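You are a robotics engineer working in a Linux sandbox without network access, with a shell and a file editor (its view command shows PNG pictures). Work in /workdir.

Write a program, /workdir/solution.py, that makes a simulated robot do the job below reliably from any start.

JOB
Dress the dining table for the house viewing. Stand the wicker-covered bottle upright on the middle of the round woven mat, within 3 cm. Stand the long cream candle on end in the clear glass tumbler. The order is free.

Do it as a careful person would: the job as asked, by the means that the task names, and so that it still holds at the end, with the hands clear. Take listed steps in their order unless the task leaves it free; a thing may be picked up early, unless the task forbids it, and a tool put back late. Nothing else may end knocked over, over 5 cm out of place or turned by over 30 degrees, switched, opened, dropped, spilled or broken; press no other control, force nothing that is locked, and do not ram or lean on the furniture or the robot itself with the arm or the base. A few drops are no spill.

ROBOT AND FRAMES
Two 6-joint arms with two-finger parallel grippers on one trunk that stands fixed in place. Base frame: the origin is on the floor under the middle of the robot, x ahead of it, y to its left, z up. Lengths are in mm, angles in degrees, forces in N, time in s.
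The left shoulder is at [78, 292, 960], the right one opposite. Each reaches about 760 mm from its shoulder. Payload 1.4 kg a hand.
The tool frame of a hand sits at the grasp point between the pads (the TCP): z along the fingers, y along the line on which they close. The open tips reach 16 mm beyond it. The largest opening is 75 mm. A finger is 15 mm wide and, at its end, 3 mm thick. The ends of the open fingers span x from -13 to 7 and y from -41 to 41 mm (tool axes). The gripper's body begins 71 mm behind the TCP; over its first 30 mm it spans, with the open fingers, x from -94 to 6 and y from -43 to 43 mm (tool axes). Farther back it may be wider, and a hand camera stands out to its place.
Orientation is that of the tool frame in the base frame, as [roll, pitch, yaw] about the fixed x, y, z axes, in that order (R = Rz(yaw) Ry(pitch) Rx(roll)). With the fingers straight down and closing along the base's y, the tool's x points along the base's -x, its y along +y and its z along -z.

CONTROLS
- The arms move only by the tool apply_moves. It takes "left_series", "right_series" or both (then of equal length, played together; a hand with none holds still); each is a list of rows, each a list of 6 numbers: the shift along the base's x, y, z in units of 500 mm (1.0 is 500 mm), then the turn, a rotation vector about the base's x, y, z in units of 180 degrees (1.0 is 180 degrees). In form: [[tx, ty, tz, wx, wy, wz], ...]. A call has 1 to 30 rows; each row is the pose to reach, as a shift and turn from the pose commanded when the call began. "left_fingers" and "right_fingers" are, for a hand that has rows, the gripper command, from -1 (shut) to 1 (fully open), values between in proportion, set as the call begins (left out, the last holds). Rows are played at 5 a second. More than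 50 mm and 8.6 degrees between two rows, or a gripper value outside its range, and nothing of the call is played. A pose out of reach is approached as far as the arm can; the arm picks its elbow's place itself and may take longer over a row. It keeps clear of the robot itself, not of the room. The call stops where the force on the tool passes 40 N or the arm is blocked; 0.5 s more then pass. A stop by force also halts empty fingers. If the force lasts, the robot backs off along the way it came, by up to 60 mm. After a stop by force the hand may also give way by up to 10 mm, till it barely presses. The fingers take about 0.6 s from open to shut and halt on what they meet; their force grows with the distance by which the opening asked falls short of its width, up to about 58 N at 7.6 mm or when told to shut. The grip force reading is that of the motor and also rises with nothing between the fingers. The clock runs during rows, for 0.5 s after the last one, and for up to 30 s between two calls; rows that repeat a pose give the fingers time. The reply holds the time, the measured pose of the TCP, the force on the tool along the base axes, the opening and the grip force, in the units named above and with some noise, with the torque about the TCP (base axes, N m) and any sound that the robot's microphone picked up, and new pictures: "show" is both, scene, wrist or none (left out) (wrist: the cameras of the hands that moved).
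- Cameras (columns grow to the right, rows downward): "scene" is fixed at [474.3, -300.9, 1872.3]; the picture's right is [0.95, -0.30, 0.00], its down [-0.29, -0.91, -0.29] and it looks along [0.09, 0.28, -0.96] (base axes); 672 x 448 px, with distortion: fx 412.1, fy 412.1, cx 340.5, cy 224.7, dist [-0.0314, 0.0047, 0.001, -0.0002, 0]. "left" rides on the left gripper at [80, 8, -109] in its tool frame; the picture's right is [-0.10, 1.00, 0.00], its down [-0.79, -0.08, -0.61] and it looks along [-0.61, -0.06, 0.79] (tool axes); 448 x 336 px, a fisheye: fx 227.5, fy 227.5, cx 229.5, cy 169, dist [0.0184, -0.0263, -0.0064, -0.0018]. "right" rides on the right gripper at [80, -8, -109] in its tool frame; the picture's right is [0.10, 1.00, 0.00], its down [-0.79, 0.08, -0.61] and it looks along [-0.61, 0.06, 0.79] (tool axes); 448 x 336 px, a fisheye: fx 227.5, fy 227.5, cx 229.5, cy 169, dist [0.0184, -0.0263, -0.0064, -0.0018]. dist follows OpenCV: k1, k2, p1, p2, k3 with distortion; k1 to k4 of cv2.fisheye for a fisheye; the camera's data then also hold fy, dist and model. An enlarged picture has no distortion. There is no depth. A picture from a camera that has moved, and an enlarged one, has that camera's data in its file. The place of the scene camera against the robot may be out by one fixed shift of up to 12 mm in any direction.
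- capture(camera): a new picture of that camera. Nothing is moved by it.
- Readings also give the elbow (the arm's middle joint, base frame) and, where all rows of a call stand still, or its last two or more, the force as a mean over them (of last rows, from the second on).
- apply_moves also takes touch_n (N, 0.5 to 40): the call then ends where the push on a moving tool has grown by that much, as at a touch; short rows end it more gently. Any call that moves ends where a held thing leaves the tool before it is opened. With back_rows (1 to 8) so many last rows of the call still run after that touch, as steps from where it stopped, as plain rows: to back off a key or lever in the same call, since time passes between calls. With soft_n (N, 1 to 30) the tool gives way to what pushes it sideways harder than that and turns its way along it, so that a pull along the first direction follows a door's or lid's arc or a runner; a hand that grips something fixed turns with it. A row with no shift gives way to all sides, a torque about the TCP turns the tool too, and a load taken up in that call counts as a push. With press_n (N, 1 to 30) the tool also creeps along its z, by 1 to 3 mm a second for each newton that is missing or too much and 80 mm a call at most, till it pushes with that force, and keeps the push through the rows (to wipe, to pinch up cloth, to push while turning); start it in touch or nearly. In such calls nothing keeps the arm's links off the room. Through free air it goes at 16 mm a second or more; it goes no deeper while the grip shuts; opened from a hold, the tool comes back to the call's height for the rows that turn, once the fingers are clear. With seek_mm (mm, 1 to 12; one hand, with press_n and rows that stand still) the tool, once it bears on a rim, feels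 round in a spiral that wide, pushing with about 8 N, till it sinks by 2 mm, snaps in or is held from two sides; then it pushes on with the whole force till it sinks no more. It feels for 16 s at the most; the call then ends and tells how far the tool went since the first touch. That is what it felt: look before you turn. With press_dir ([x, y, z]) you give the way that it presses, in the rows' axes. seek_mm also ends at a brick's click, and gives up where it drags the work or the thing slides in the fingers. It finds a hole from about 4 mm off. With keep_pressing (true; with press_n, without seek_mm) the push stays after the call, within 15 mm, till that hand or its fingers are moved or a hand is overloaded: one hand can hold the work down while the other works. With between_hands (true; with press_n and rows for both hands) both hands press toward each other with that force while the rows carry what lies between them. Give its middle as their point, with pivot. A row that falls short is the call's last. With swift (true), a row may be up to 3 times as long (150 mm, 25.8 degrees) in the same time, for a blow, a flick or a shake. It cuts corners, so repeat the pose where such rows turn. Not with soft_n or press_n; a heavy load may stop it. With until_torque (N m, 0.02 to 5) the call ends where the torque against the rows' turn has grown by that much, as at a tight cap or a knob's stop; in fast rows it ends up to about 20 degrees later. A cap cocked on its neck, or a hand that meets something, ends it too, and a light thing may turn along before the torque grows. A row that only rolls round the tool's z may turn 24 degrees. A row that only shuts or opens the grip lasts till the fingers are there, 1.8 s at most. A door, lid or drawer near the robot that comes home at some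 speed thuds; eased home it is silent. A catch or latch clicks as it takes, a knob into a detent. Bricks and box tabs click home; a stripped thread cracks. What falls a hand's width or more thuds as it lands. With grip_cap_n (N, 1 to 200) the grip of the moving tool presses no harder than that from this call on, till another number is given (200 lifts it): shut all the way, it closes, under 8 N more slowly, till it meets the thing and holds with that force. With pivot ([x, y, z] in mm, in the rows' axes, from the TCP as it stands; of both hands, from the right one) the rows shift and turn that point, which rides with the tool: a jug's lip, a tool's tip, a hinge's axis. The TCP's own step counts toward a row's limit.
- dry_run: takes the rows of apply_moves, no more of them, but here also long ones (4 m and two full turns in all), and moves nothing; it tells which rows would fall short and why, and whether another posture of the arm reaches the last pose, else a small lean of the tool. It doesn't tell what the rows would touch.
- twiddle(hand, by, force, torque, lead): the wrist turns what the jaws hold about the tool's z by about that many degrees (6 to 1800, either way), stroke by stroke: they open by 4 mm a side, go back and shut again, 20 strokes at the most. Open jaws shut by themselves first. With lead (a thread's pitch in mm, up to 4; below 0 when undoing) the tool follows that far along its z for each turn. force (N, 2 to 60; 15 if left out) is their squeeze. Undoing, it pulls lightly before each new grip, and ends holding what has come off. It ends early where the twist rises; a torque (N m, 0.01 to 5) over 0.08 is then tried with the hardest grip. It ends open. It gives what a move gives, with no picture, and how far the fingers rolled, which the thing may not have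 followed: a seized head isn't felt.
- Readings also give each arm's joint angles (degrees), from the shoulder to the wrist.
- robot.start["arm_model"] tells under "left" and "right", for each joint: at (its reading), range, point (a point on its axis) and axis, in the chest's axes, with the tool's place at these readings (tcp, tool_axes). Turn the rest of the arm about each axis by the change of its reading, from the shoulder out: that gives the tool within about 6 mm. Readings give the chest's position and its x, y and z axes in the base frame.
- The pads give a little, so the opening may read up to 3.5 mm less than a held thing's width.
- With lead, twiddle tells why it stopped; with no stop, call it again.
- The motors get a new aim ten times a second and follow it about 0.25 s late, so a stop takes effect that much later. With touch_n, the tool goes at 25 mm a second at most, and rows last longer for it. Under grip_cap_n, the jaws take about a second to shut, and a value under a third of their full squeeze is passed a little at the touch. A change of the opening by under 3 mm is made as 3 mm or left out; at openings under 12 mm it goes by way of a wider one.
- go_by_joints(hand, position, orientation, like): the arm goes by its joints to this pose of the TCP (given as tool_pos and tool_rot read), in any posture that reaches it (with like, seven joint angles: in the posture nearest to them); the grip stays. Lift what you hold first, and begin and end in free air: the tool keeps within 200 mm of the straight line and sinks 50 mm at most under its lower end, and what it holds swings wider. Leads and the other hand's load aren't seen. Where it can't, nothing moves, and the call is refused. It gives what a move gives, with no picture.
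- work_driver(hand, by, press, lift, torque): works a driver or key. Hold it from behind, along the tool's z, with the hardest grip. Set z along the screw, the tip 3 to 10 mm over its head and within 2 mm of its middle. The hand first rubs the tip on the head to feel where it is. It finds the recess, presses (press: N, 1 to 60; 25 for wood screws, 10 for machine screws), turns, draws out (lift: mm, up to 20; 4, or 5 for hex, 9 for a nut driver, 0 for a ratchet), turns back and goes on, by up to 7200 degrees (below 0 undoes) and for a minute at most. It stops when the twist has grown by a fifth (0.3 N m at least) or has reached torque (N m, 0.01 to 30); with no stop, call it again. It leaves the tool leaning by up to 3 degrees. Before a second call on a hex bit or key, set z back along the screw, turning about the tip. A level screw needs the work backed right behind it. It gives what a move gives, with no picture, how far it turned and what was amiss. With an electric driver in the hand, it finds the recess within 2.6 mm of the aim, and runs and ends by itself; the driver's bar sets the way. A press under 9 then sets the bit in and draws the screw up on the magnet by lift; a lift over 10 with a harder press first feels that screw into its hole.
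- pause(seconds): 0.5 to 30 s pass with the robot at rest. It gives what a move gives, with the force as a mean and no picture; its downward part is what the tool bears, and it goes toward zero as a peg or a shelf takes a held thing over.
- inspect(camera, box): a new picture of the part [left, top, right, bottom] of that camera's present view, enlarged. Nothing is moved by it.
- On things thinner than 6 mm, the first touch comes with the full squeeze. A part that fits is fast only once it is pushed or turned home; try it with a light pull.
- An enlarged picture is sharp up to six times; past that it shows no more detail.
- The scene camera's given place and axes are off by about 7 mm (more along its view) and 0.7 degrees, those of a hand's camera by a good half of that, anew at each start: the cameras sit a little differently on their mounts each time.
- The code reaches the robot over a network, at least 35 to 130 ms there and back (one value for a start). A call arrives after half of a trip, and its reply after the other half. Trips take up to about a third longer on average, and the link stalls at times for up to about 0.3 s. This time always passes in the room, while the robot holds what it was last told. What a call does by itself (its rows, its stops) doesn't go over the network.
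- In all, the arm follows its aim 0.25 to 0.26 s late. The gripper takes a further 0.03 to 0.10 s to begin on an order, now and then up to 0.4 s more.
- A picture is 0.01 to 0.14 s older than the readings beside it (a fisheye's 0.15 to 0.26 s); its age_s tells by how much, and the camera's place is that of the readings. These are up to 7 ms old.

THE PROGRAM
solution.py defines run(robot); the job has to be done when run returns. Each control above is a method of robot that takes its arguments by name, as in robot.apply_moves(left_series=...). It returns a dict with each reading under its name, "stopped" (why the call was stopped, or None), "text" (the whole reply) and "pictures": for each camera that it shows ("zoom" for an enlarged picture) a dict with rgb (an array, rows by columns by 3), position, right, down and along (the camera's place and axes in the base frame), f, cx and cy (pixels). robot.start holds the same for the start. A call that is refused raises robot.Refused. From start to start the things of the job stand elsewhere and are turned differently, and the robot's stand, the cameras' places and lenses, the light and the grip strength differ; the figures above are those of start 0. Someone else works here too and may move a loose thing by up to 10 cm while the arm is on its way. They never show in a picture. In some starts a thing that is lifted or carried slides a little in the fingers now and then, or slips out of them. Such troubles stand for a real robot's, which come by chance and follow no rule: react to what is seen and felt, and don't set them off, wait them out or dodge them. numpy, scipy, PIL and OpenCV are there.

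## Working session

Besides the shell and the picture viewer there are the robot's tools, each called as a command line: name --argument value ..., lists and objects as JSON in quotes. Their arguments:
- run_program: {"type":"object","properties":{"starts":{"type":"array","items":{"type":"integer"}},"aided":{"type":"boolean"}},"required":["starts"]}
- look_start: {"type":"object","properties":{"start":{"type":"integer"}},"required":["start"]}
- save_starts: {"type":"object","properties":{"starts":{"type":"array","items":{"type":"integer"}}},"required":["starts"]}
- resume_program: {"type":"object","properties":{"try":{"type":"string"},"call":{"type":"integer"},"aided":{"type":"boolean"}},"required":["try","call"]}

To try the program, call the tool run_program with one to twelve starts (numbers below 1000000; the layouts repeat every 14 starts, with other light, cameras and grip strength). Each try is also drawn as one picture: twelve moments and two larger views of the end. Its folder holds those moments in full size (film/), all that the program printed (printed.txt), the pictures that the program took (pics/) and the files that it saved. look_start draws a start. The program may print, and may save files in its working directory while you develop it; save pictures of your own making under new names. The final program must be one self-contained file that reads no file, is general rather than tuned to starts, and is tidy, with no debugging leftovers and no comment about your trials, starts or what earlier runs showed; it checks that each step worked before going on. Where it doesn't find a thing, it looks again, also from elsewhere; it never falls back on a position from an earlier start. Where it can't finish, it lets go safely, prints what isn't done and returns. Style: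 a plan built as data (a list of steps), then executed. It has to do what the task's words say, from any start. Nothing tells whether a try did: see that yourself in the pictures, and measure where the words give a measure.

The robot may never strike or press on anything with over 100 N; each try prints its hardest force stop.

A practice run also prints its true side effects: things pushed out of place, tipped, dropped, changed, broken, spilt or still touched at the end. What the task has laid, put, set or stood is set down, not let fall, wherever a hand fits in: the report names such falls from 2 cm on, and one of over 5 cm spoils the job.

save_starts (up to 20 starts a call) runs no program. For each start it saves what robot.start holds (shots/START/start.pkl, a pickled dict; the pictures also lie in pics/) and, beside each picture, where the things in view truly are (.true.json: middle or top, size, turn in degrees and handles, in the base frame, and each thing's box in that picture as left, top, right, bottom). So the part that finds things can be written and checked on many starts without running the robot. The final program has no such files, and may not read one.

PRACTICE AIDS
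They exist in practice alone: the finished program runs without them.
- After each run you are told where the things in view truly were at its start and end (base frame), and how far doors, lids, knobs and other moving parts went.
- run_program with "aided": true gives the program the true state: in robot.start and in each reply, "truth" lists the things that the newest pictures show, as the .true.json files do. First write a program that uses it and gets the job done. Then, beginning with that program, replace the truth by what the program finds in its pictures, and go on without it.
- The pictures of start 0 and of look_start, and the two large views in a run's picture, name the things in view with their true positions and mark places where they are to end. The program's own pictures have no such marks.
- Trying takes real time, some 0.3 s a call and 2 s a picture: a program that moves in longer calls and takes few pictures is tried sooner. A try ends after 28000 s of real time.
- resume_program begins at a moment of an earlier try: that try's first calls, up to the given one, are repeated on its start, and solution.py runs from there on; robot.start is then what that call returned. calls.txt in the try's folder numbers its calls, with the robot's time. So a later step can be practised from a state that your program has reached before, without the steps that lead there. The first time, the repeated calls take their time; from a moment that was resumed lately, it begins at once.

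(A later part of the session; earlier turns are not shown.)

```bash
cd /workdir && ls -la . dev dev/src && cat dev/src/00_head.py dev/src/10_kin.py
```

```text
.:
total 56
drwxr-xr-x   7 agent agent  4096 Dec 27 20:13 .
drwxr-xr-x  22 root  root   4096 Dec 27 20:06 ..
drwxr-xr-x   3 agent agent  4096 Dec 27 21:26 dev
drwxr-xr-x   2 agent agent  4096 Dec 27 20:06 pics
drwxr-xr-x  28 agent agent  4096 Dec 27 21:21 runs
drwxr-xr-x 102 agent agent  4096 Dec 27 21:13 shots
-rw-r--r--   1 agent agent 25310 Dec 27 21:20 solution.py
drwxr-xr-x   3 agent agent  4096 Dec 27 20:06 start0

dev:
total 8328
drwxr-xr-x 3 agent agent    4096 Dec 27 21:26 .
drwxr-xr-x 7 agent agent    4096 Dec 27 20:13 ..
-rw-r--r-- 1 agent agent     735 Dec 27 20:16 e1.py
-rw-r--r-- 1 agent agent    1468 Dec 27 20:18 e2.py
-rw-r--r-- 1 agent agent    1539 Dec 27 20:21 e3.py
-rw-r--r-- 1 agent agent    1983 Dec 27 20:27 e4.py
-rw-r--r-- 1 agent agent    1885 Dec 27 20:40 e5.py
-rw-r--r-- 1 agent agent    1478 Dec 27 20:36 e6.py
-rw-r--r-- 1 agent agent    1594 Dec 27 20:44 e7.py
-rw-r--r-- 1 agent agent    2384 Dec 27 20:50 e8.py
-rw-r--r-- 1 agent agent    1672 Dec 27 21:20 e9.py
-rw-r--r-- 1 agent agent    5984 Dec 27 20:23 lib0.py
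-rw-r--r-- 1 agent agent 2839096 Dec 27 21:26 m1.png
-rw-r--r-- 1 agent agent 2668752 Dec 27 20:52 m2.png
-rw-r--r-- 1 agent agent 2925704 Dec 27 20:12 m3.png
-rw-r--r-- 1 agent agent     547 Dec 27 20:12 montage.py
drwxr-xr-x 2 agent agent    4096 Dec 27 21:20 src
-rw-r--r-- 1 agent agent    1111 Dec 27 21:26 t.py
-rw-r--r-- 1 agent agent    1932 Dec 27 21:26 t2.py
-rw-r--r-- 1 agent agent    1518 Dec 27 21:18 tf.py
-rw-r--r-- 1 agent agent    1130 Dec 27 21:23 tn.py
-rw-r--r-- 1 agent agent    1082 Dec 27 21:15 tv.py
-rw-r--r-- 1 agent agent     296 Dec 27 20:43 v.py

dev/src:
total 44
drwxr-xr-x 2 agent agent  4096 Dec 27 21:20 .
drwxr-xr-x 3 agent agent  4096 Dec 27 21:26 ..
-rw-r--r-- 1 agent agent  3149 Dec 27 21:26 00_head.py
-rw-r--r-- 1 agent agent  6354 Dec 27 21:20 10_kin.py
-rw-r--r-- 1 agent agent 14931 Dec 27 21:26 20_vision.py
-rw-r--r-- 1 agent agent  4474 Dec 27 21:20 30_arm.py
"""Stand the candle in the tumbler and the wicker bottle on the middle of the round mat.

Lengths are in mm and angles in degrees, in the robot's base frame.
"""
from collections import namedtuple
from itertools import product

import cv2
import numpy as np
from scipy.spatial.transform import Rotation

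# The things of the job.
TABLE_Z = 750.0
MAT_RADIUS, MAT_Z = 190.0, 762.0
TUMBLER_RADIUS, TUMBLER_RIM_Z, TUMBLER_FLOOR_Z = 38.5, 842.0, 762.0
CANDLE_LENGTH = 234.0
CANDLE_PROFILE = ((0, 8.0), (15, 10.3), (120, 8.8), (215, 6.3), (234, 4.0))  # from the foot, radius
BASKET_RADIUS, BASKET_HEIGHT = 85.0, 165.0
STOPPER_RADIUS, BOTTLE_HEIGHT, NECK_HEIGHT = 20.0, 278.0, 232.0
NECK_PROFILE = ((-45, 60.0), (-34, 43.0), (-23.5, 26.5), (-9.5, 18.0), (7, 16.8), (22, 18.5), (34, 18.7), (38, 19.2),
                (43.5, 17.5))  # above the grip, radius
HANDLE_PATH = ((32, 247), (44, 243), (56, 235), (67, 223), (76, 207), (82, 190))  # from the axis, height
LABEL_TURN, LABEL_PLACE, LABEL_RADIUS = -46.0, (51.0, 194.0), 16.0  # from the handle; as above
COLLAR_RADIUS, COLLAR_CANE, COLLAR_RISE = 21.7, 3.6, 14.7

UP = np.array([0.0, 0.0, 1.0])


# ---------------------------------------------------------------- geometry

def vec(x, y, z):
    return np.stack(np.broadcast_arrays(x, y, z), -1).astype(float)


def norm(v):
    return np.linalg.norm(v, axis=-1)


def unit(v):
    return v / (norm(v)[..., None] + 1e-12)


def dot(a, b):
    return np.sum(a * b, -1)


def flat(v):
    return v * [1.0, 1.0, 0.0]


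def sin(angle):
    return np.sin(np.radians(angle))


def cos(angle):
    return np.cos(np.radians(angle))


def atan(y, x):
    return np.degrees(np.arctan2(y, x))


def wrap(angle):
    return (angle + 180.0) % 360.0 - 180.0


def heading(azimuth):
    return vec(cos(azimuth), sin(azimuth), 0.0)


def azimuth_of(v):
    return atan(v[..., 1], v[..., 0])


def mix(a, b, angle):
    """The direction that lies `angle` from a toward b, which is square to a."""
    return a * cos(angle)[..., None] + b * sin(angle)[..., None]


def turn(axis, angle):
    return Rotation.from_rotvec(unit(axis) * np.radians(angle)).as_matrix()


def frame(x, z):
    x, z = np.broadcast_arrays(x, z)
    return np.stack([x, np.cross(z, x), z], -1)


def aim(azimuth, dip):
    """Tool axes that point along `azimuth`, `dip` below level, with the hand camera underneath."""
    return frame(mix(heading(azimuth), -UP, dip + 90.0), mix(heading(azimuth), -UP, dip))


def maximise(score, start, spread, rounds=14, tries=240):
    """Cross-entropy search; `score` rates a batch of parameter rows."""
    rng = np.random.default_rng(0)
    mean, cov = np.array(start, float), np.diag(np.square(spread)).astype(float)
    best, best_score = mean, -np.inf
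    for _ in range(rounds):
        rows = rng.multivariate_normal(mean, cov, tries)
        rows[0], rows[1] = mean, best
        scores = score(rows)
        elite = rows[np.argsort(-scores)[:tries // 8]]
        best, best_score = elite[0], scores.max()
        cov = 0.3 * cov + 0.7 * (elite - mean).T @ (elite - mean) / len(elite)
        mean = elite.mean(0)
    return best, float(best_score)


# ---------------------------------------------------------------- the arm's shape

JOINTS = [0, 1, 3, 4, 5, 6]
STIFFNESS = np.array([80.0, 80.0, 80.0, 18.0, 10.0, 10.0])  # N m per radian


class Chain:
    """An arm's kinematics; all methods take batches."""

    def __init__(self, model, chest):
        points, axes, at = np.array(model["point"]) + chest, np.array(model["axis"]), model["at"]
        self.base = vec(points[0, 0], points[0, 1], points[1, 2])
        self.offset = norm(flat(points[1] - points[0]))
        self.upper, self.fore = norm(points[3] - points[1]), norm(points[4] - points[3])
        self.neck = abs(dot(points[5] - points[4], np.cross(axes[4], axes[5])))
        wrist = points[5] + axes[5] * dot(points[6] - points[5], axes[5])
        self.tool = np.array(model["tool_axes"]) @ (np.array(model["tcp"]) + chest - wrist)
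        fore = points[4] - points[3]
        self.bend = at[1] + at[3] - atan(dot(fore, np.cross(axes[1], UP)), fore[2])
        self.sign = axes[0, 2]
        self.low, self.high = np.array(model["range"])[JOINTS].T

    def joints(self, position, axes):
        """Joint angles for a tool pose; NaN out of reach."""
        wrist = position - axes @ self.tool - self.base
        azimuth = azimuth_of(wrist)
        out, x, z = heading(azimuth), axes[..., 0], axes[..., 2]
        pitch = atan(dot(z, out), z[..., 2]) % 360.0
        swing = np.degrees(np.arcsin(np.clip(dot(z, heading(azimuth + 90.0)), -1, 1)))
        r = norm(flat(wrist)) - self.offset - self.neck * sin(pitch)
        h = wrist[..., 2] - self.neck * cos(pitch)
        c = (r * r + h * h - self.upper ** 2 - self.fore ** 2) / (2 * self.upper * self.fore)
        elbow = np.degrees(np.arccos(np.where(np.abs(c) < 0.98, c, np.nan)))
        shoulder = atan(r, h) - atan(self.fore * sin(elbow), self.upper + self.fore * cos(elbow))
        unrolled = mix(UP, out, pitch + 90.0)
        roll = atan(dot(np.cross(unrolled, x), z), dot(unrolled, x))
        return np.stack([self.sign * azimuth, shoulder, elbow + self.bend, pitch - shoulder - elbow - self.bend,
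                         90.0 - self.sign * swing, self.sign * roll], -1)

    def links(self, q):
        """Shoulder, elbow, the two wrist joints and the TCP, with the tool's axes."""
        q1, q2, q3, q4, q5, q6 = np.moveaxis(q, -1, 0)
        out, left = heading(self.sign * q1), heading(self.sign * q1 + 90.0)
        shoulder = self.base + self.offset * out
        elbow = shoulder + self.upper * mix(UP, out, q2)
        knuckle = elbow + self.fore * mix(UP, out, q2 + q3 - self.bend)
        along = mix(UP, out, q2 + q3 + q4)
        wrist = knuckle + self.neck * along
        z = mix(along, left, self.sign * (90.0 - q5))
        unrolled = mix(UP, out, q2 + q3 + q4 + 90.0)
        axes = frame(mix(unrolled, np.cross(z, unrolled), self.sign * q6), z)
        return shoulder, elbow, knuckle, wrist, wrist + axes @ self.tool, axes

    def pose(self, q):
        return self.links(q)[-2:]

    def margin(self, q):
        """Degrees left to the nearest joint limit."""
        return np.nan_to_num(np.minimum(q - self.low, self.high - q).min(-1), nan=-180.0)

    def sag(self, q, weight):
        """By how much the soft joints must be led to bear a weight at the TCP."""
        rise = self.pose(q[..., None, :] + 0.1 * np.eye(6))[0][..., 2] - self.pose(q)[0][..., None, 2]
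        return np.degrees(weight * rise / np.radians(0.1) / 1000.0 / STIFFNESS)

    def balls(self, q, hand):
        """Centres and radii of balls that cover the arm; `hand` has rows x, y, z, radius in the tool frame."""
        shoulder, elbow, knuckle, wrist, tcp, axes = self.links(q)
        arm = [a + (b - a) * t for a, b in ((shoulder, elbow), (elbow, knuckle)) for t in (0.25, 0.5, 0.75, 1.0)]
        centres = np.concatenate([np.stack(arm + [wrist], -2),
                                  tcp[..., None, :] + hand[:, :3] @ np.swapaxes(axes, -1, -2)], -2)
        return centres, np.concatenate([np.full(len(arm) + 1, 42.0), hand[:, 3]])


def hand_balls(opening, fingertips=True):
    """Balls that cover the gripper and its camera, in the tool frame."""
    balls = [(92, 0, -120, 24), (50, 0, -130, 14), (-44, 0, -125, 36)]
    balls += [(x, y, -84, 15) for x, y in product((-80, -44, -8), (-32, 0, 32))]
    fingers = [(-4, 6, -26, 11), (-29, 6, -26, 11), (-6, 18, -54, 14), (-30, 18, -54, 14), (-54, 16, -56, 14)]
    fingers += [(0, 2, 10, 7), (-8, 3, -4, 12)] * fingertips
    balls += [(x, side * (opening / 2 + y), z, r) for (x, y, z, r), side in product(fingers, (1, -1))]
    return np.array(balls, float)


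def clearance(centres, radii, posts):
    """The least gap between the balls and the table top or upright posts (x, y, radius, top)."""
    gap = centres[..., 2] - TABLE_Z
    for x, y, radius, top in posts:
        aside, above = np.hypot(centres[..., 0] - x, centres[..., 1] - y) - radius, centres[..., 2] - top
        gap = np.minimum(gap, np.hypot(np.maximum(aside, 0), np.maximum(above, 0))
                         + np.minimum(np.maximum(aside, above), 0))
    return np.nan_to_num((gap - radii).min(-1), nan=-999.0)


def route(chain, start, goal, hand, posts):
    """Joint angles from start to goal by way of two stations that keep the arm clear of the posts."""
    t = np.linspace(0.0, 1.0, 9)[1:, None]

    def stations(rows):
        vias = start + (goal - start) * [[1 / 3], [2 / 3]] + rows.reshape(-1, 2, 6)
        return np.concatenate([np.tile(start, (len(rows), 1, 1)), vias, np.tile(goal, (len(rows), 1, 1))], 1)

    def score(rows):
        stops = stations(rows)
        q = (stops[:, :-1, None] + np.diff(stops, axis=1)[:, :, None] * t).reshape(len(rows), -1, 6)
        centres, radii = chain.balls(q, hand)
        moves = norm(np.diff(centres, axis=1)).mean(-1)
        crowding = np.square(np.maximum(60.0 - clearance(centres, radii, posts), 0.0) / 15.0)
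        strain = np.maximum(10.0 - chain.margin(q), 0.0) + np.maximum(40.0 - q[..., 2], 0.0)
        inward = np.maximum(70.0 - dot(centres[..., 8, :] - chain.base, heading(chain.sign * q[..., 0])), 0.0)
        cost = (moves * (1.0 + crowding[:, 1:])).sum(-1) + 10 * (crowding + strain + inward).sum(-1)
        return -cost - norm(np.diff(stops, axis=1)).sum(-1)

    return stations(maximise(score, np.zeros(12), np.full(12, 14.0), 12, 128)[0][None])[0]
```

```bash
cd /workdir && cat dev/src/20_vision.py
```

```text
# ---------------------------------------------------------------- seeing

# Colour measures: weights on the logarithms of red, green and blue.
LIGHT = np.array([0.3, 0.4, 0.3])
YELLOW = np.array([-0.5, 1.0, -0.5])
GREEN = np.array([-1.0, 1.0, 0.0])
PALE = np.array([-1.0, 0.0, 1.0])
WAX = np.array([-0.5, 0.5, 0.75])
WICKER = np.array([1.0, 0.5, -1.0])
GLASS = GREEN - 0.7 * LIGHT

Candle = namedtuple("Candle", "foot axis")
Bottle = namedtuple("Bottle", "base handle")


class View:
    """A picture with its camera."""

    def __init__(self, picture):
        self.position = np.array(picture["position"], float)
        self.axes = np.array([picture["right"], picture["down"], picture["along"]], float)
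        self.focal = np.array([picture["f"], picture.get("fy", picture["f"])], float)
        self.centre = np.array([picture["cx"], picture["cy"]], float)
        self.dist, self.fisheye = picture.get("dist"), picture.get("model") == "fisheye"
        self.rgb = np.asarray(picture["rgb"])
        self.logs = np.log(cv2.GaussianBlur(self.rgb.astype(np.float32), (0, 0), 0.6) + 10.0)

    def project(self, points):
        x, y, z = np.moveaxis((points - self.position) @ self.axes.T, -1, 0)
        if self.fisheye:
            r = np.hypot(x, y) + 1e-9
            t = np.minimum(np.arctan2(r, z), 1.3)
            gain = t * np.polyval([*self.dist[::-1], 1.0], t * t) / r
            u, v = x * gain, y * gain
        else:
            u, v = x / np.maximum(z, 1.0), y / np.maximum(z, 1.0)
            if self.dist is not None:
                k1, k2, p1, p2, k3 = self.dist
                r2 = np.minimum(u * u + v * v, 3.0)
                gain = np.polyval([k3, k2, k1, 1.0], r2)
                u, v = (u * gain + 2 * p1 * u * v + p2 * (r2 + 2 * u * u),
                        v * gain + 2 * p2 * u * v + p1 * (r2 + 2 * v * v))
        return self.centre + self.focal * np.stack([u, v], -1)

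    def colour(self, points):
        """The log colour at which the points are seen; NaN outside the picture."""
        pixels = self.project(points).astype(np.float32)
        seen = cv2.remap(self.logs, pixels.reshape(-1, pixels.shape[-2], 2), None, cv2.INTER_LINEAR,
                         borderMode=cv2.BORDER_CONSTANT, borderValue=(np.nan,) * 3)
        return seen.reshape(*pixels.shape[:-1], 3)

    def step(self, points, outward, measure, widths, cap):
        """By how much a measure falls across an outline, from -1 to 1 at each of its points."""
        falls = [(self.colour(points - w * outward) - self.colour(points + w * outward)) @ measure for w in widths]
        return np.nan_to_num(np.tanh(np.array(falls) / cap)).mean(0)

    def box(self, points):
        """The part of the picture that holds the points."""
        pixels = self.project(points)
        size = np.array(self.rgb.shape[1::-1], float)
        half = np.minimum(np.ptp(pixels, axis=0).max(), size) / 2
        middle = np.clip((pixels.min(0) + pixels.max(0)) / 2, half, size - half)
        return [*map(float, middle - half), *map(float, middle + half)]


class Plan:
    """A level grid over the robot's end of the table, on which pictures are searched."""

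    def __init__(self, cell):
        self.cell = cell
        self.x, self.y = np.arange(160.0, 900.0, cell)[:, None], np.arange(-660.0, 720.0, cell)[None, :]

    def of(self, view, z):
        return view.colour(vec(self.x, self.y, z))

    def ring(self, layer, inner, outer):
        """The mean of a layer between two radii round every cell."""
        offsets = np.arange(-int(outer / self.cell) - 1, int(outer / self.cell) + 2) * self.cell
        r = np.hypot(offsets[:, None], offsets[None, :])
        kernel = np.clip(np.minimum(r - inner, outer - r) / self.cell + 0.5, 0, 1)
        layer = np.nan_to_num(layer, nan=np.nanmedian(layer)).astype(np.float32)
        return cv2.filter2D(layer, -1, kernel / kernel.sum(), borderType=cv2.BORDER_REPLICATE)

    def away_from(self, point):
        return np.hypot(self.x - point[0], self.y - point[1])

    def peaks(self, score, count, z):
        score = np.nan_to_num(score, nan=-np.inf)
        for _ in range(count):
            i, j = np.unravel_index(np.argmax(score), score.shape)
            point = vec(self.x[i, 0], self.y[0, j], z)
            yield point, (i, j)
            score = np.where(self.away_from(point) < 60, -np.inf, score)


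def shifted(layer, di, dj):
    return cv2.warpAffine(layer, np.array([[1, 0, -dj], [0, 1, -di]], float), layer.shape[1::-1],
                          borderMode=cv2.BORDER_REPLICATE)


def guess_mats(view):
    plan = Plan(4.0)
    yellow = plan.of(view, MAT_Z) @ YELLOW
    inside = plan.ring(yellow, MAT_RADIUS - 25, MAT_RADIUS - 5)
    return [p for p, _ in plan.peaks(inside - plan.ring(yellow, MAT_RADIUS + 5, MAT_RADIUS + 25), 2, MAT_Z)]


def fit_mat(view, guess):
    """The mat's middle, from its yellow rim."""
    outward = heading(np.arange(0.0, 360.0, 2.5))

    def score(rows):
        rim = vec(rows[:, :1], rows[:, 1:2], MAT_Z - 2) + rows[:, 2:, None] * outward
        return view.step(rim, outward, YELLOW, (3, 8), 0.1).mean(-1)

    (x, y, radius), quality = maximise(score, [*guess[:2], MAT_RADIUS], [7, 7, 3], 10, 120)
    return vec(x, y, MAT_Z), quality * (abs(radius - MAT_RADIUS) < 12)


def guess_tumblers(view):
    """Places with a thin dark ring at the height of the tumbler's rim."""
    plan = Plan(2.0)
    light = np.nan_to_num(plan.of(view, TUMBLER_RIM_Z) @ LIGHT, nan=3.0).astype(np.float32)
    arcs = []
    for angle in np.arange(0.0, 180.0, 7.5):
        di, dj = heading(angle)[:2] / plan.cell
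        smooth = (light + shifted(light, -3 * dj, 3 * di) + shifted(light, 3 * dj, -3 * di)) / 3
        line = np.minimum(shifted(smooth, 6 * di, 6 * dj), shifted(smooth, -6 * di, -6 * dj)) - smooth
        line = np.clip(line, -0.08, 0.08)
        arcs += [shifted(line, r * di, r * dj) for r in (TUMBLER_RADIUS, -TUMBLER_RADIUS)]
    return [p for p, _ in plan.peaks(np.mean(arcs, 0), 4, TUMBLER_RIM_Z)]


def fit_tumbler(view, guess):
    """The middle of the tumbler's rim."""
    outward = heading(np.arange(0.0, 360.0, 5.0))

    def score(rows):
        rim = vec(rows[:, :1], rows[:, 1:2], TUMBLER_RIM_Z) + rows[:, 2:, None] * outward
        line, inside, outside = (view.colour(rim + w * outward) @ LIGHT for w in (0, -4, 4))
        return np.nan_to_num(np.tanh((np.minimum(inside, outside) - line) / 0.1)).mean(-1)

    (x, y, radius), quality = maximise(score, [*guess[:2], TUMBLER_RADIUS], [4, 4, 0.7], 10, 160)
    return vec(x, y, TUMBLER_RIM_Z), quality * (abs(radius - TUMBLER_RADIUS) < 3)


def guess_bottles(view):
    """Places with a green stopper over dark glass in a ring of wicker."""
    plan = Plan(3.0)
    stopper = plan.of(view, TABLE_Z + BOTTLE_HEIGHT)
    shoulder, basket = plan.of(view, TABLE_Z + BASKET_HEIGHT + 25), plan.of(view, TABLE_Z + BASKET_HEIGHT)
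    green = np.minimum(stopper @ GREEN, stopper @ YELLOW - 0.1)
    score = (2 * plan.ring(green, -9, 17) + plan.ring(shoulder @ GREEN, 30, 60)
             - plan.ring(basket @ GREEN, BASKET_RADIUS - 10, BASKET_RADIUS))
    return [p for p, _ in plan.peaks(score, 3, TABLE_Z)]


def fit_bottle(view, guess):
    """The upright bottle's base and the azimuth of its handle."""
    outward = heading(np.arange(0.0, 360.0, 7.5))

    def score(rows):
        base = vec(rows[:, :1], rows[:, 1:], guess[2])
        stopper = base + (BOTTLE_HEIGHT - 6) * UP + STOPPER_RADIUS * outward
        basket = base + (BASKET_HEIGHT + 5) * UP + (BASKET_RADIUS - 12) * outward
        return (0.7 * view.step(stopper, outward, GREEN, (1.5, 4), 0.15)
                + 0.3 * view.step(basket, outward, -WICKER, (7,), 0.5)).mean(-1)

    (x, y), quality = maximise(score, guess[:2], [5, 5], 8, 100)
    base = vec(x, y, guess[2])
    return Bottle(base, handle_azimuth(view, base)), quality


def handle_azimuth(view, base):
    """Which way the handle points, told by its cane and by the round label next to it."""
    azimuths = np.arange(0.0, 360.0, 3.0)[:, None]
    reach, height = np.transpose(HANDLE_PATH)
    path = base + reach[:, None] * heading(azimuths) + height[:, None] * UP
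    side = unit(np.cross(np.gradient(path, axis=1), path - view.position))
    cane = np.mean([view.colour(path + w * side) for w in (-2, 2)], 0) @ WICKER
    beside = np.maximum(*[view.colour(path + w * side) @ WICKER for w in (-11, 11)])
    out = heading(azimuths + LABEL_TURN)
    label = base + LABEL_PLACE[0] * out + LABEL_PLACE[1] * UP
    outward = mix(mix(out, -UP, 35.0), np.cross(UP, out), np.arange(0.0, 360.0, 22.5))
    edge = view.step(label + LABEL_RADIUS * outward, outward, WICKER, (5,), 0.6)
    facing = np.clip(dot(mix(UP, out, 35.0), unit(view.position - label))[:, 0] / 0.3 - 1.5, 0, 1)
    seen = np.nan_to_num(np.tanh((cane - beside) / 0.5)).mean(-1) + 2 * facing * (edge.mean(-1) - 0.4)
    return azimuths[np.argmax(seen), 0]


def candle_outline(view, foot, axis):
    """Points round the candle as the camera sees it, with the outward direction at each."""
    foot, axis = foot[:, None], axis[:, None]
    along = np.linspace(5.0, CANDLE_LENGTH - 5.0, 28)
    middle = foot + along[:, None] * axis
    side = unit(np.cross(axis, middle - view.position))
    radius = np.interp(along, *np.transpose(CANDLE_PROFILE))[:, None]
    points, outward = [middle + radius * side, middle - radius * side], [side, -side]
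    for (at, r), sign, end in ((CANDLE_PROFILE[0], -1, 0), (CANDLE_PROFILE[-1], 1, -1)):
        across = side[:, end, None]
        beyond = np.cross(across, axis)
        beyond = beyond * np.sign(dot(beyond, foot - view.position) * dot(axis, foot - view.position))[..., None]
        rim = mix(-sign * beyond, across, np.linspace(-60.0, 60.0, 7))
        onward = unit(np.cross(across, foot - view.position))
        onward = onward * np.sign(dot(onward, axis))[..., None] * sign
        points.append(foot + at * axis + r * rim)
        outward.append(mix(onward, across, np.linspace(-40.0, 40.0, 7)))
    return np.concatenate(points, 1), np.concatenate(outward, 1)


def guess_candles(view):
    """Long pale streaks at the height of the table top."""
    plan = Plan(3.0)
    seen = np.nan_to_num(plan.of(view, TABLE_Z + 12), nan=3.0)
    layers = [(seen @ measure).astype(np.float32) for measure in (LIGHT, PALE)]
    angles, scores = np.arange(0.0, 180.0, 4.0), []
    for angle in angles:
        di, dj = heading(angle + 90)[:2] * 18 / plan.cell
        streak = np.minimum(*[gain * (layer - np.maximum(shifted(layer, di, dj), shifted(layer, -di, -dj)))
                              for gain, layer in zip((1, 2), layers)])
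        kernel = np.zeros((81, 81), np.float32)
        ends = [np.round(40 + s * heading(angle)[1::-1] * CANDLE_LENGTH / 2 / plan.cell) for s in (1, -1)]
        cv2.line(kernel, *[tuple(map(int, end)) for end in ends], 1.0, 2)
        scores.append(cv2.filter2D(np.clip(streak, -0.1, 0.4), -1, kernel / kernel.sum()))
    guesses = []
    for middle, cell in plan.peaks(np.max(scores, 0), 2, TABLE_Z + 10):
        axis = heading(angles[np.argmax(scores, 0)[cell]])
        guesses.append(Candle(middle - axis * CANDLE_LENGTH / 2, axis))
    return guesses


def fit_lying_candle(view, guess):
    """The lying candle; its taper tells the foot from the wick."""
    middle = guess.foot + guess.axis * CANDLE_LENGTH / 2
    across = np.cross(UP, guess.axis)

    def pose(rows):
        axis = heading(rows[:, 2])
        return middle + rows[:, :1] * guess.axis + rows[:, 1:2] * across - axis * CANDLE_LENGTH / 2, axis

    def score(rows):
        return view.step(*candle_outline(view, *pose(rows)), WAX, (1.5, 4), 0.5).mean(-1)

    fits = [maximise(score, [0, 0, azimuth_of(guess.axis) + flip], [10, 4, 2], 12, 120) for flip in (0, 180)]
    row, quality = max(fits, key=lambda fit: fit[1])
    foot, axis = pose(row[None])
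    return Candle(foot[0], axis[0]), quality


def neck_outline(view, neck, up):
    """Points round the bottle's neck, shoulder and stopper as a camera below them sees these."""
    neck, up = neck[:, None], up[:, None]
    heights = np.concatenate([np.linspace(-36.0, 4.0, 14), np.linspace(25.0, 42.0, 8)])
    profile = np.transpose(NECK_PROFILE)
    radius = np.interp(heights, *profile)
    slope = (np.interp(heights + 2, *profile) - np.interp(heights - 2, *profile)) / 4
    middle = neck + heights[:, None] * up
    rise = dot(view.position - middle, up)
    toward = view.position - middle - rise[..., None] * up
    graze = np.degrees(np.arccos(np.clip((radius + slope * rise) / norm(toward), -1, 1)))
    toward = unit(toward)
    points, outward = [], []
    for sign in (1, -1):
        radial = mix(toward, np.cross(up, toward), sign * graze)
        points.append(middle + radius[:, None] * radial)
        outward.append(unit(radial - slope[:, None] * up))
    arc = np.linspace(-65.0, 65.0, 16)
    radial = mix(toward[:, -1:], np.cross(up, toward[:, -1:]), arc)
    points.append(neck + NECK_PROFILE[-1][0] * up + NECK_PROFILE[-1][1] * radial)
    outward.append(unit(up + 0.5 * radial))
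    return np.concatenate(points, 1), np.concatenate(outward, 1)


def collar_outline(view, neck, up):
    """Points round the near half of the wicker ring on the bottle's neck."""
    centre, up = (neck + COLLAR_RISE * up)[:, None], up[:, None]
    across = unit(np.cross(up, view.position - centre))
    toward = np.cross(across, up)
    rounds = np.concatenate([np.linspace(-105.0, -75.0, 7), np.linspace(-65.0, 65.0, 10), np.linspace(75.0, 105.0, 7),
                             np.linspace(-45.0, 45.0, 8)])
    middle = centre + COLLAR_RADIUS * mix(toward, across, rounds)
    outward = unit(np.cross(view.position - middle, mix(toward, across, rounds + 90.0)))
    outward[:, -8:] *= -1
    return middle + COLLAR_CANE * outward, outward


def fit_neck(view, guess, widely=False):
    """The point on the bottle's axis where its neck is gripped, as a hand camera sees it."""
    ahead = unit(guess - view.position)
    across = unit(np.cross(UP, ahead))
    axes = np.array([ahead, across, np.cross(ahead, across)])

    def score(rows, widths=(0.8, 2.0)):
        pose = guess + rows[:, :3] @ axes, unit(UP + np.radians(rows[:, 3:]) @ axes[:2])
        return (0.6 * view.step(*neck_outline(view, *pose), GLASS, widths, 0.3).mean(-1)
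                + 0.4 * view.step(*collar_outline(view, *pose), -PALE, widths, 0.25).mean(-1)
                - 0.0002 * np.square(rows[:, 3:]).sum(-1))

    start = np.zeros(5)
    if widely:
        grid = np.array(list(product(range(-75, 76, 25), range(-120, 121, 6), range(-60, 61, 6), [0], [0])), float)
        start = grid[np.argmax(score(grid, (4.0,)))]
    start = maximise(lambda rows: score(rows, (2.0, 4.0)), start, [12, 3, 3, 3, 3], 8)[0]
    row, quality = maximise(score, start, [6, 1, 1, 3, 2], 14)
    return guess + row[:3] @ axes, quality, unit(UP + np.radians(row[3:]) @ axes[:2])
```

```bash
cd /workdir && cat dev/src/30_arm.py dev/e9.py
```

```text
# ---------------------------------------------------------------- moving

class Trouble(Exception):
    """A step did not work out."""


def angle_between(a, b):
    return np.degrees(Rotation.from_matrix(a @ np.swapaxes(b, -1, -2)).magnitude())


class Arm:
    """One arm; it keeps track of its commanded pose, from which the robot counts all rows."""

    def __init__(self, job, side):
        self.job, self.side = job, side
        self.chain = Chain(job.readings["arm_model"][side], np.array(job.readings["chest position"]))
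        self.commanded = self.position, self.axes

    def read(self, name):
        return np.array(self.job.readings[f"{self.side}_{name}"], float)

    @property
    def position(self):
        return self.read("tool_pos")

    @property
    def axes(self):
        return Rotation.from_euler("xyz", self.read("tool_rot"), degrees=True).as_matrix()

    @property
    def q(self):
        return self.read("joint angles")[JOINTS]

    @property
    def opening(self):
        return float(self.read("opening"))

    def play(self, poses, opening=None):
        """Go through the poses, one a row."""
        positions, axes = (np.array(part) for part in zip(*poses))
        if len(poses) > 1 and self.chain.margin(self.chain.joints(positions, axes))[-1] < 0:
            raise Trouble(f"a pose is out of the {self.side} arm's reach")
        for first in range(0, len(poses), 30):
            part = slice(first, first + 30)
            turns = Rotation.from_matrix(axes[part] @ self.commanded[1].T).as_rotvec() / np.pi
            orders = {f"{self.side}_series": np.hstack([(positions[part] - self.commanded[0]) / 500, turns]).tolist()}
            if opening is not None:
                orders[f"{self.side}_fingers"] = float(np.clip(opening / 37.5 - 1.0, -1.0, 1.0))
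            self.job.readings = self.job.robot.apply_moves(**orders)
            self.commanded = positions[part][-1], axes[part][-1]
            if self.job.readings["stopped"] or norm(self.position - self.commanded[0]) > 45:
                self.commanded = self.position, self.axes
                raise Trouble(self.job.readings["stopped"] or f"the {self.side} arm fell short")

    def line(self, position, axes=None, pace=20.0, opening=None):
        """Go straight, by `pace` mm a row."""
        start, start_axes = self.commanded
        spin = Rotation.from_matrix((start_axes if axes is None else axes) @ start_axes.T).as_rotvec()
        rows = int(max(norm(position - start) / pace, np.degrees(norm(spin)) / min(6.0, pace / 2))) + 1
        self.play([(start + (position - start) * t, Rotation.from_rotvec(spin * t).as_matrix() @ start_axes)
                   for t in np.minimum(np.arange(1, rows + 2) / rows, 1.0)], opening)

    def shift(self, by, pace=20.0, opening=None):
        self.line(self.commanded[0] + by, pace=pace, opening=opening)

    def reach(self, position, axes, pace=10.0, within=2.0, rounds=3):
        """Bring the measured pose to the given one, making up for what the joints lag."""
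        for _ in range(rounds):
            if norm(position - self.position) < within and angle_between(axes, self.axes) < within / 2:
                return
            self.line(self.commanded[0] + position - self.position, axes @ self.axes.T @ self.commanded[1], pace)

    def fingers(self, opening, rows=5):
        self.play([self.commanded] * rows, opening)

    def travel(self, goal, posts, load=(), opening=None, pace=35.0):
        """Go to joint angles through free air; `load` holds balls that cover a held thing."""
        if self.chain.margin(goal) < 0:
            raise Trouble(f"a pose is out of the {self.side} arm's reach")
        if norm(self.position - self.commanded[0]) > 14 or angle_between(self.axes, self.commanded[1]) > 4:
            self.commanded = self.position, self.axes
        hand = np.vstack([hand_balls(max(self.opening, opening or 0.0)), np.reshape(load, (-1, 4))])
        stops = route(self.chain, self.chain.joints(*self.commanded), goal, hand, posts)
        path = np.concatenate([np.linspace(a, b, 200) for a, b in zip(stops, stops[1:])])
        positions, axes = self.chain.pose(path)
        effort = np.maximum(norm(np.diff(positions, axis=0)) / pace, angle_between(axes[1:], axes[:-1]) / 6.5).cumsum()
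        rows = np.searchsorted(effort, np.linspace(0.0, effort[-1], int(effort[-1]) + 2)[1:-1])
        self.play([(positions[i + 1], axes[i + 1]) for i in [*rows, -2, -2]], opening)

PARKED = np.array([0.0, -45.0, 112.0, 68.0, 90.0, 0.0])
def truth(r,name):
    for t in r['truth']:
        if name in t['name']: return t
class Job: pass
def run(robot):
    np.set_printoptions(suppress=True,linewidth=200,precision=1)
    job=Job(); job.robot=robot; job.readings=robot.start
    L,R=Arm(job,'left'),Arm(job,'right')
    v=View(robot.start['pictures']['scene'])
    b=guess_bottles(v)[0]
    posts=[(b[0],b[1],90,935),(b[0],b[1],72,975),(b[0],b[1],30,1032)]
    L.travel(PARKED,posts); R.travel(PARKED,posts)
    r=robot.capture(camera='scene'); v=View(r['pictures']['scene']); b=guess_bottles(v)[0]
    tb=truth(r,'demi'); print('bottle',b,tb)
    robot.inspect(camera='scene',box=v.box(b+vec(0,0,np.array([0,280.]))[:,None]+115*heading(np.arange(0,360,30.))[None]).__class__(v.box((b+vec(0,0,np.array([100,280.]))[:,None]+100*heading(np.arange(0,360,30.))[None]).reshape(-1,3))) if 0 else v.box((b+vec(0,0,np.array([100,280.]))[:,None]+100*heading(np.arange(0,360,30.))[None]).reshape(-1,3)))
    b=np.array(tb['centre']); n=vec(b[0],b[1],983)
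    az=azimuth_of(b-R.chain.base); A=aim(az,10.)
    for back in (170,140,110,90):
        q=R.chain.joints(n-back*A[:,2],A)
        if R.chain.margin(q)>8: break
    print('back',back,q)
    R.travel(q,posts); r=robot.capture(camera='right')
    for back in (90,50):
        b=np.array(truth(r,'demi')['centre']); n=vec(b[0],b[1],983)
        R.reach(n-back*A[:,2],A); r=robot.capture(camera='right'); print(R.position,truth(r,'demi'))
    h=View(r['pictures']['right'])
    robot.inspect(camera='right',box=h.box(n+np.array([[0,60,60],[0,-60,-40.]])))
    R.reach(n-110*A[:,2],A)
    R.travel(PARKED,posts)
```

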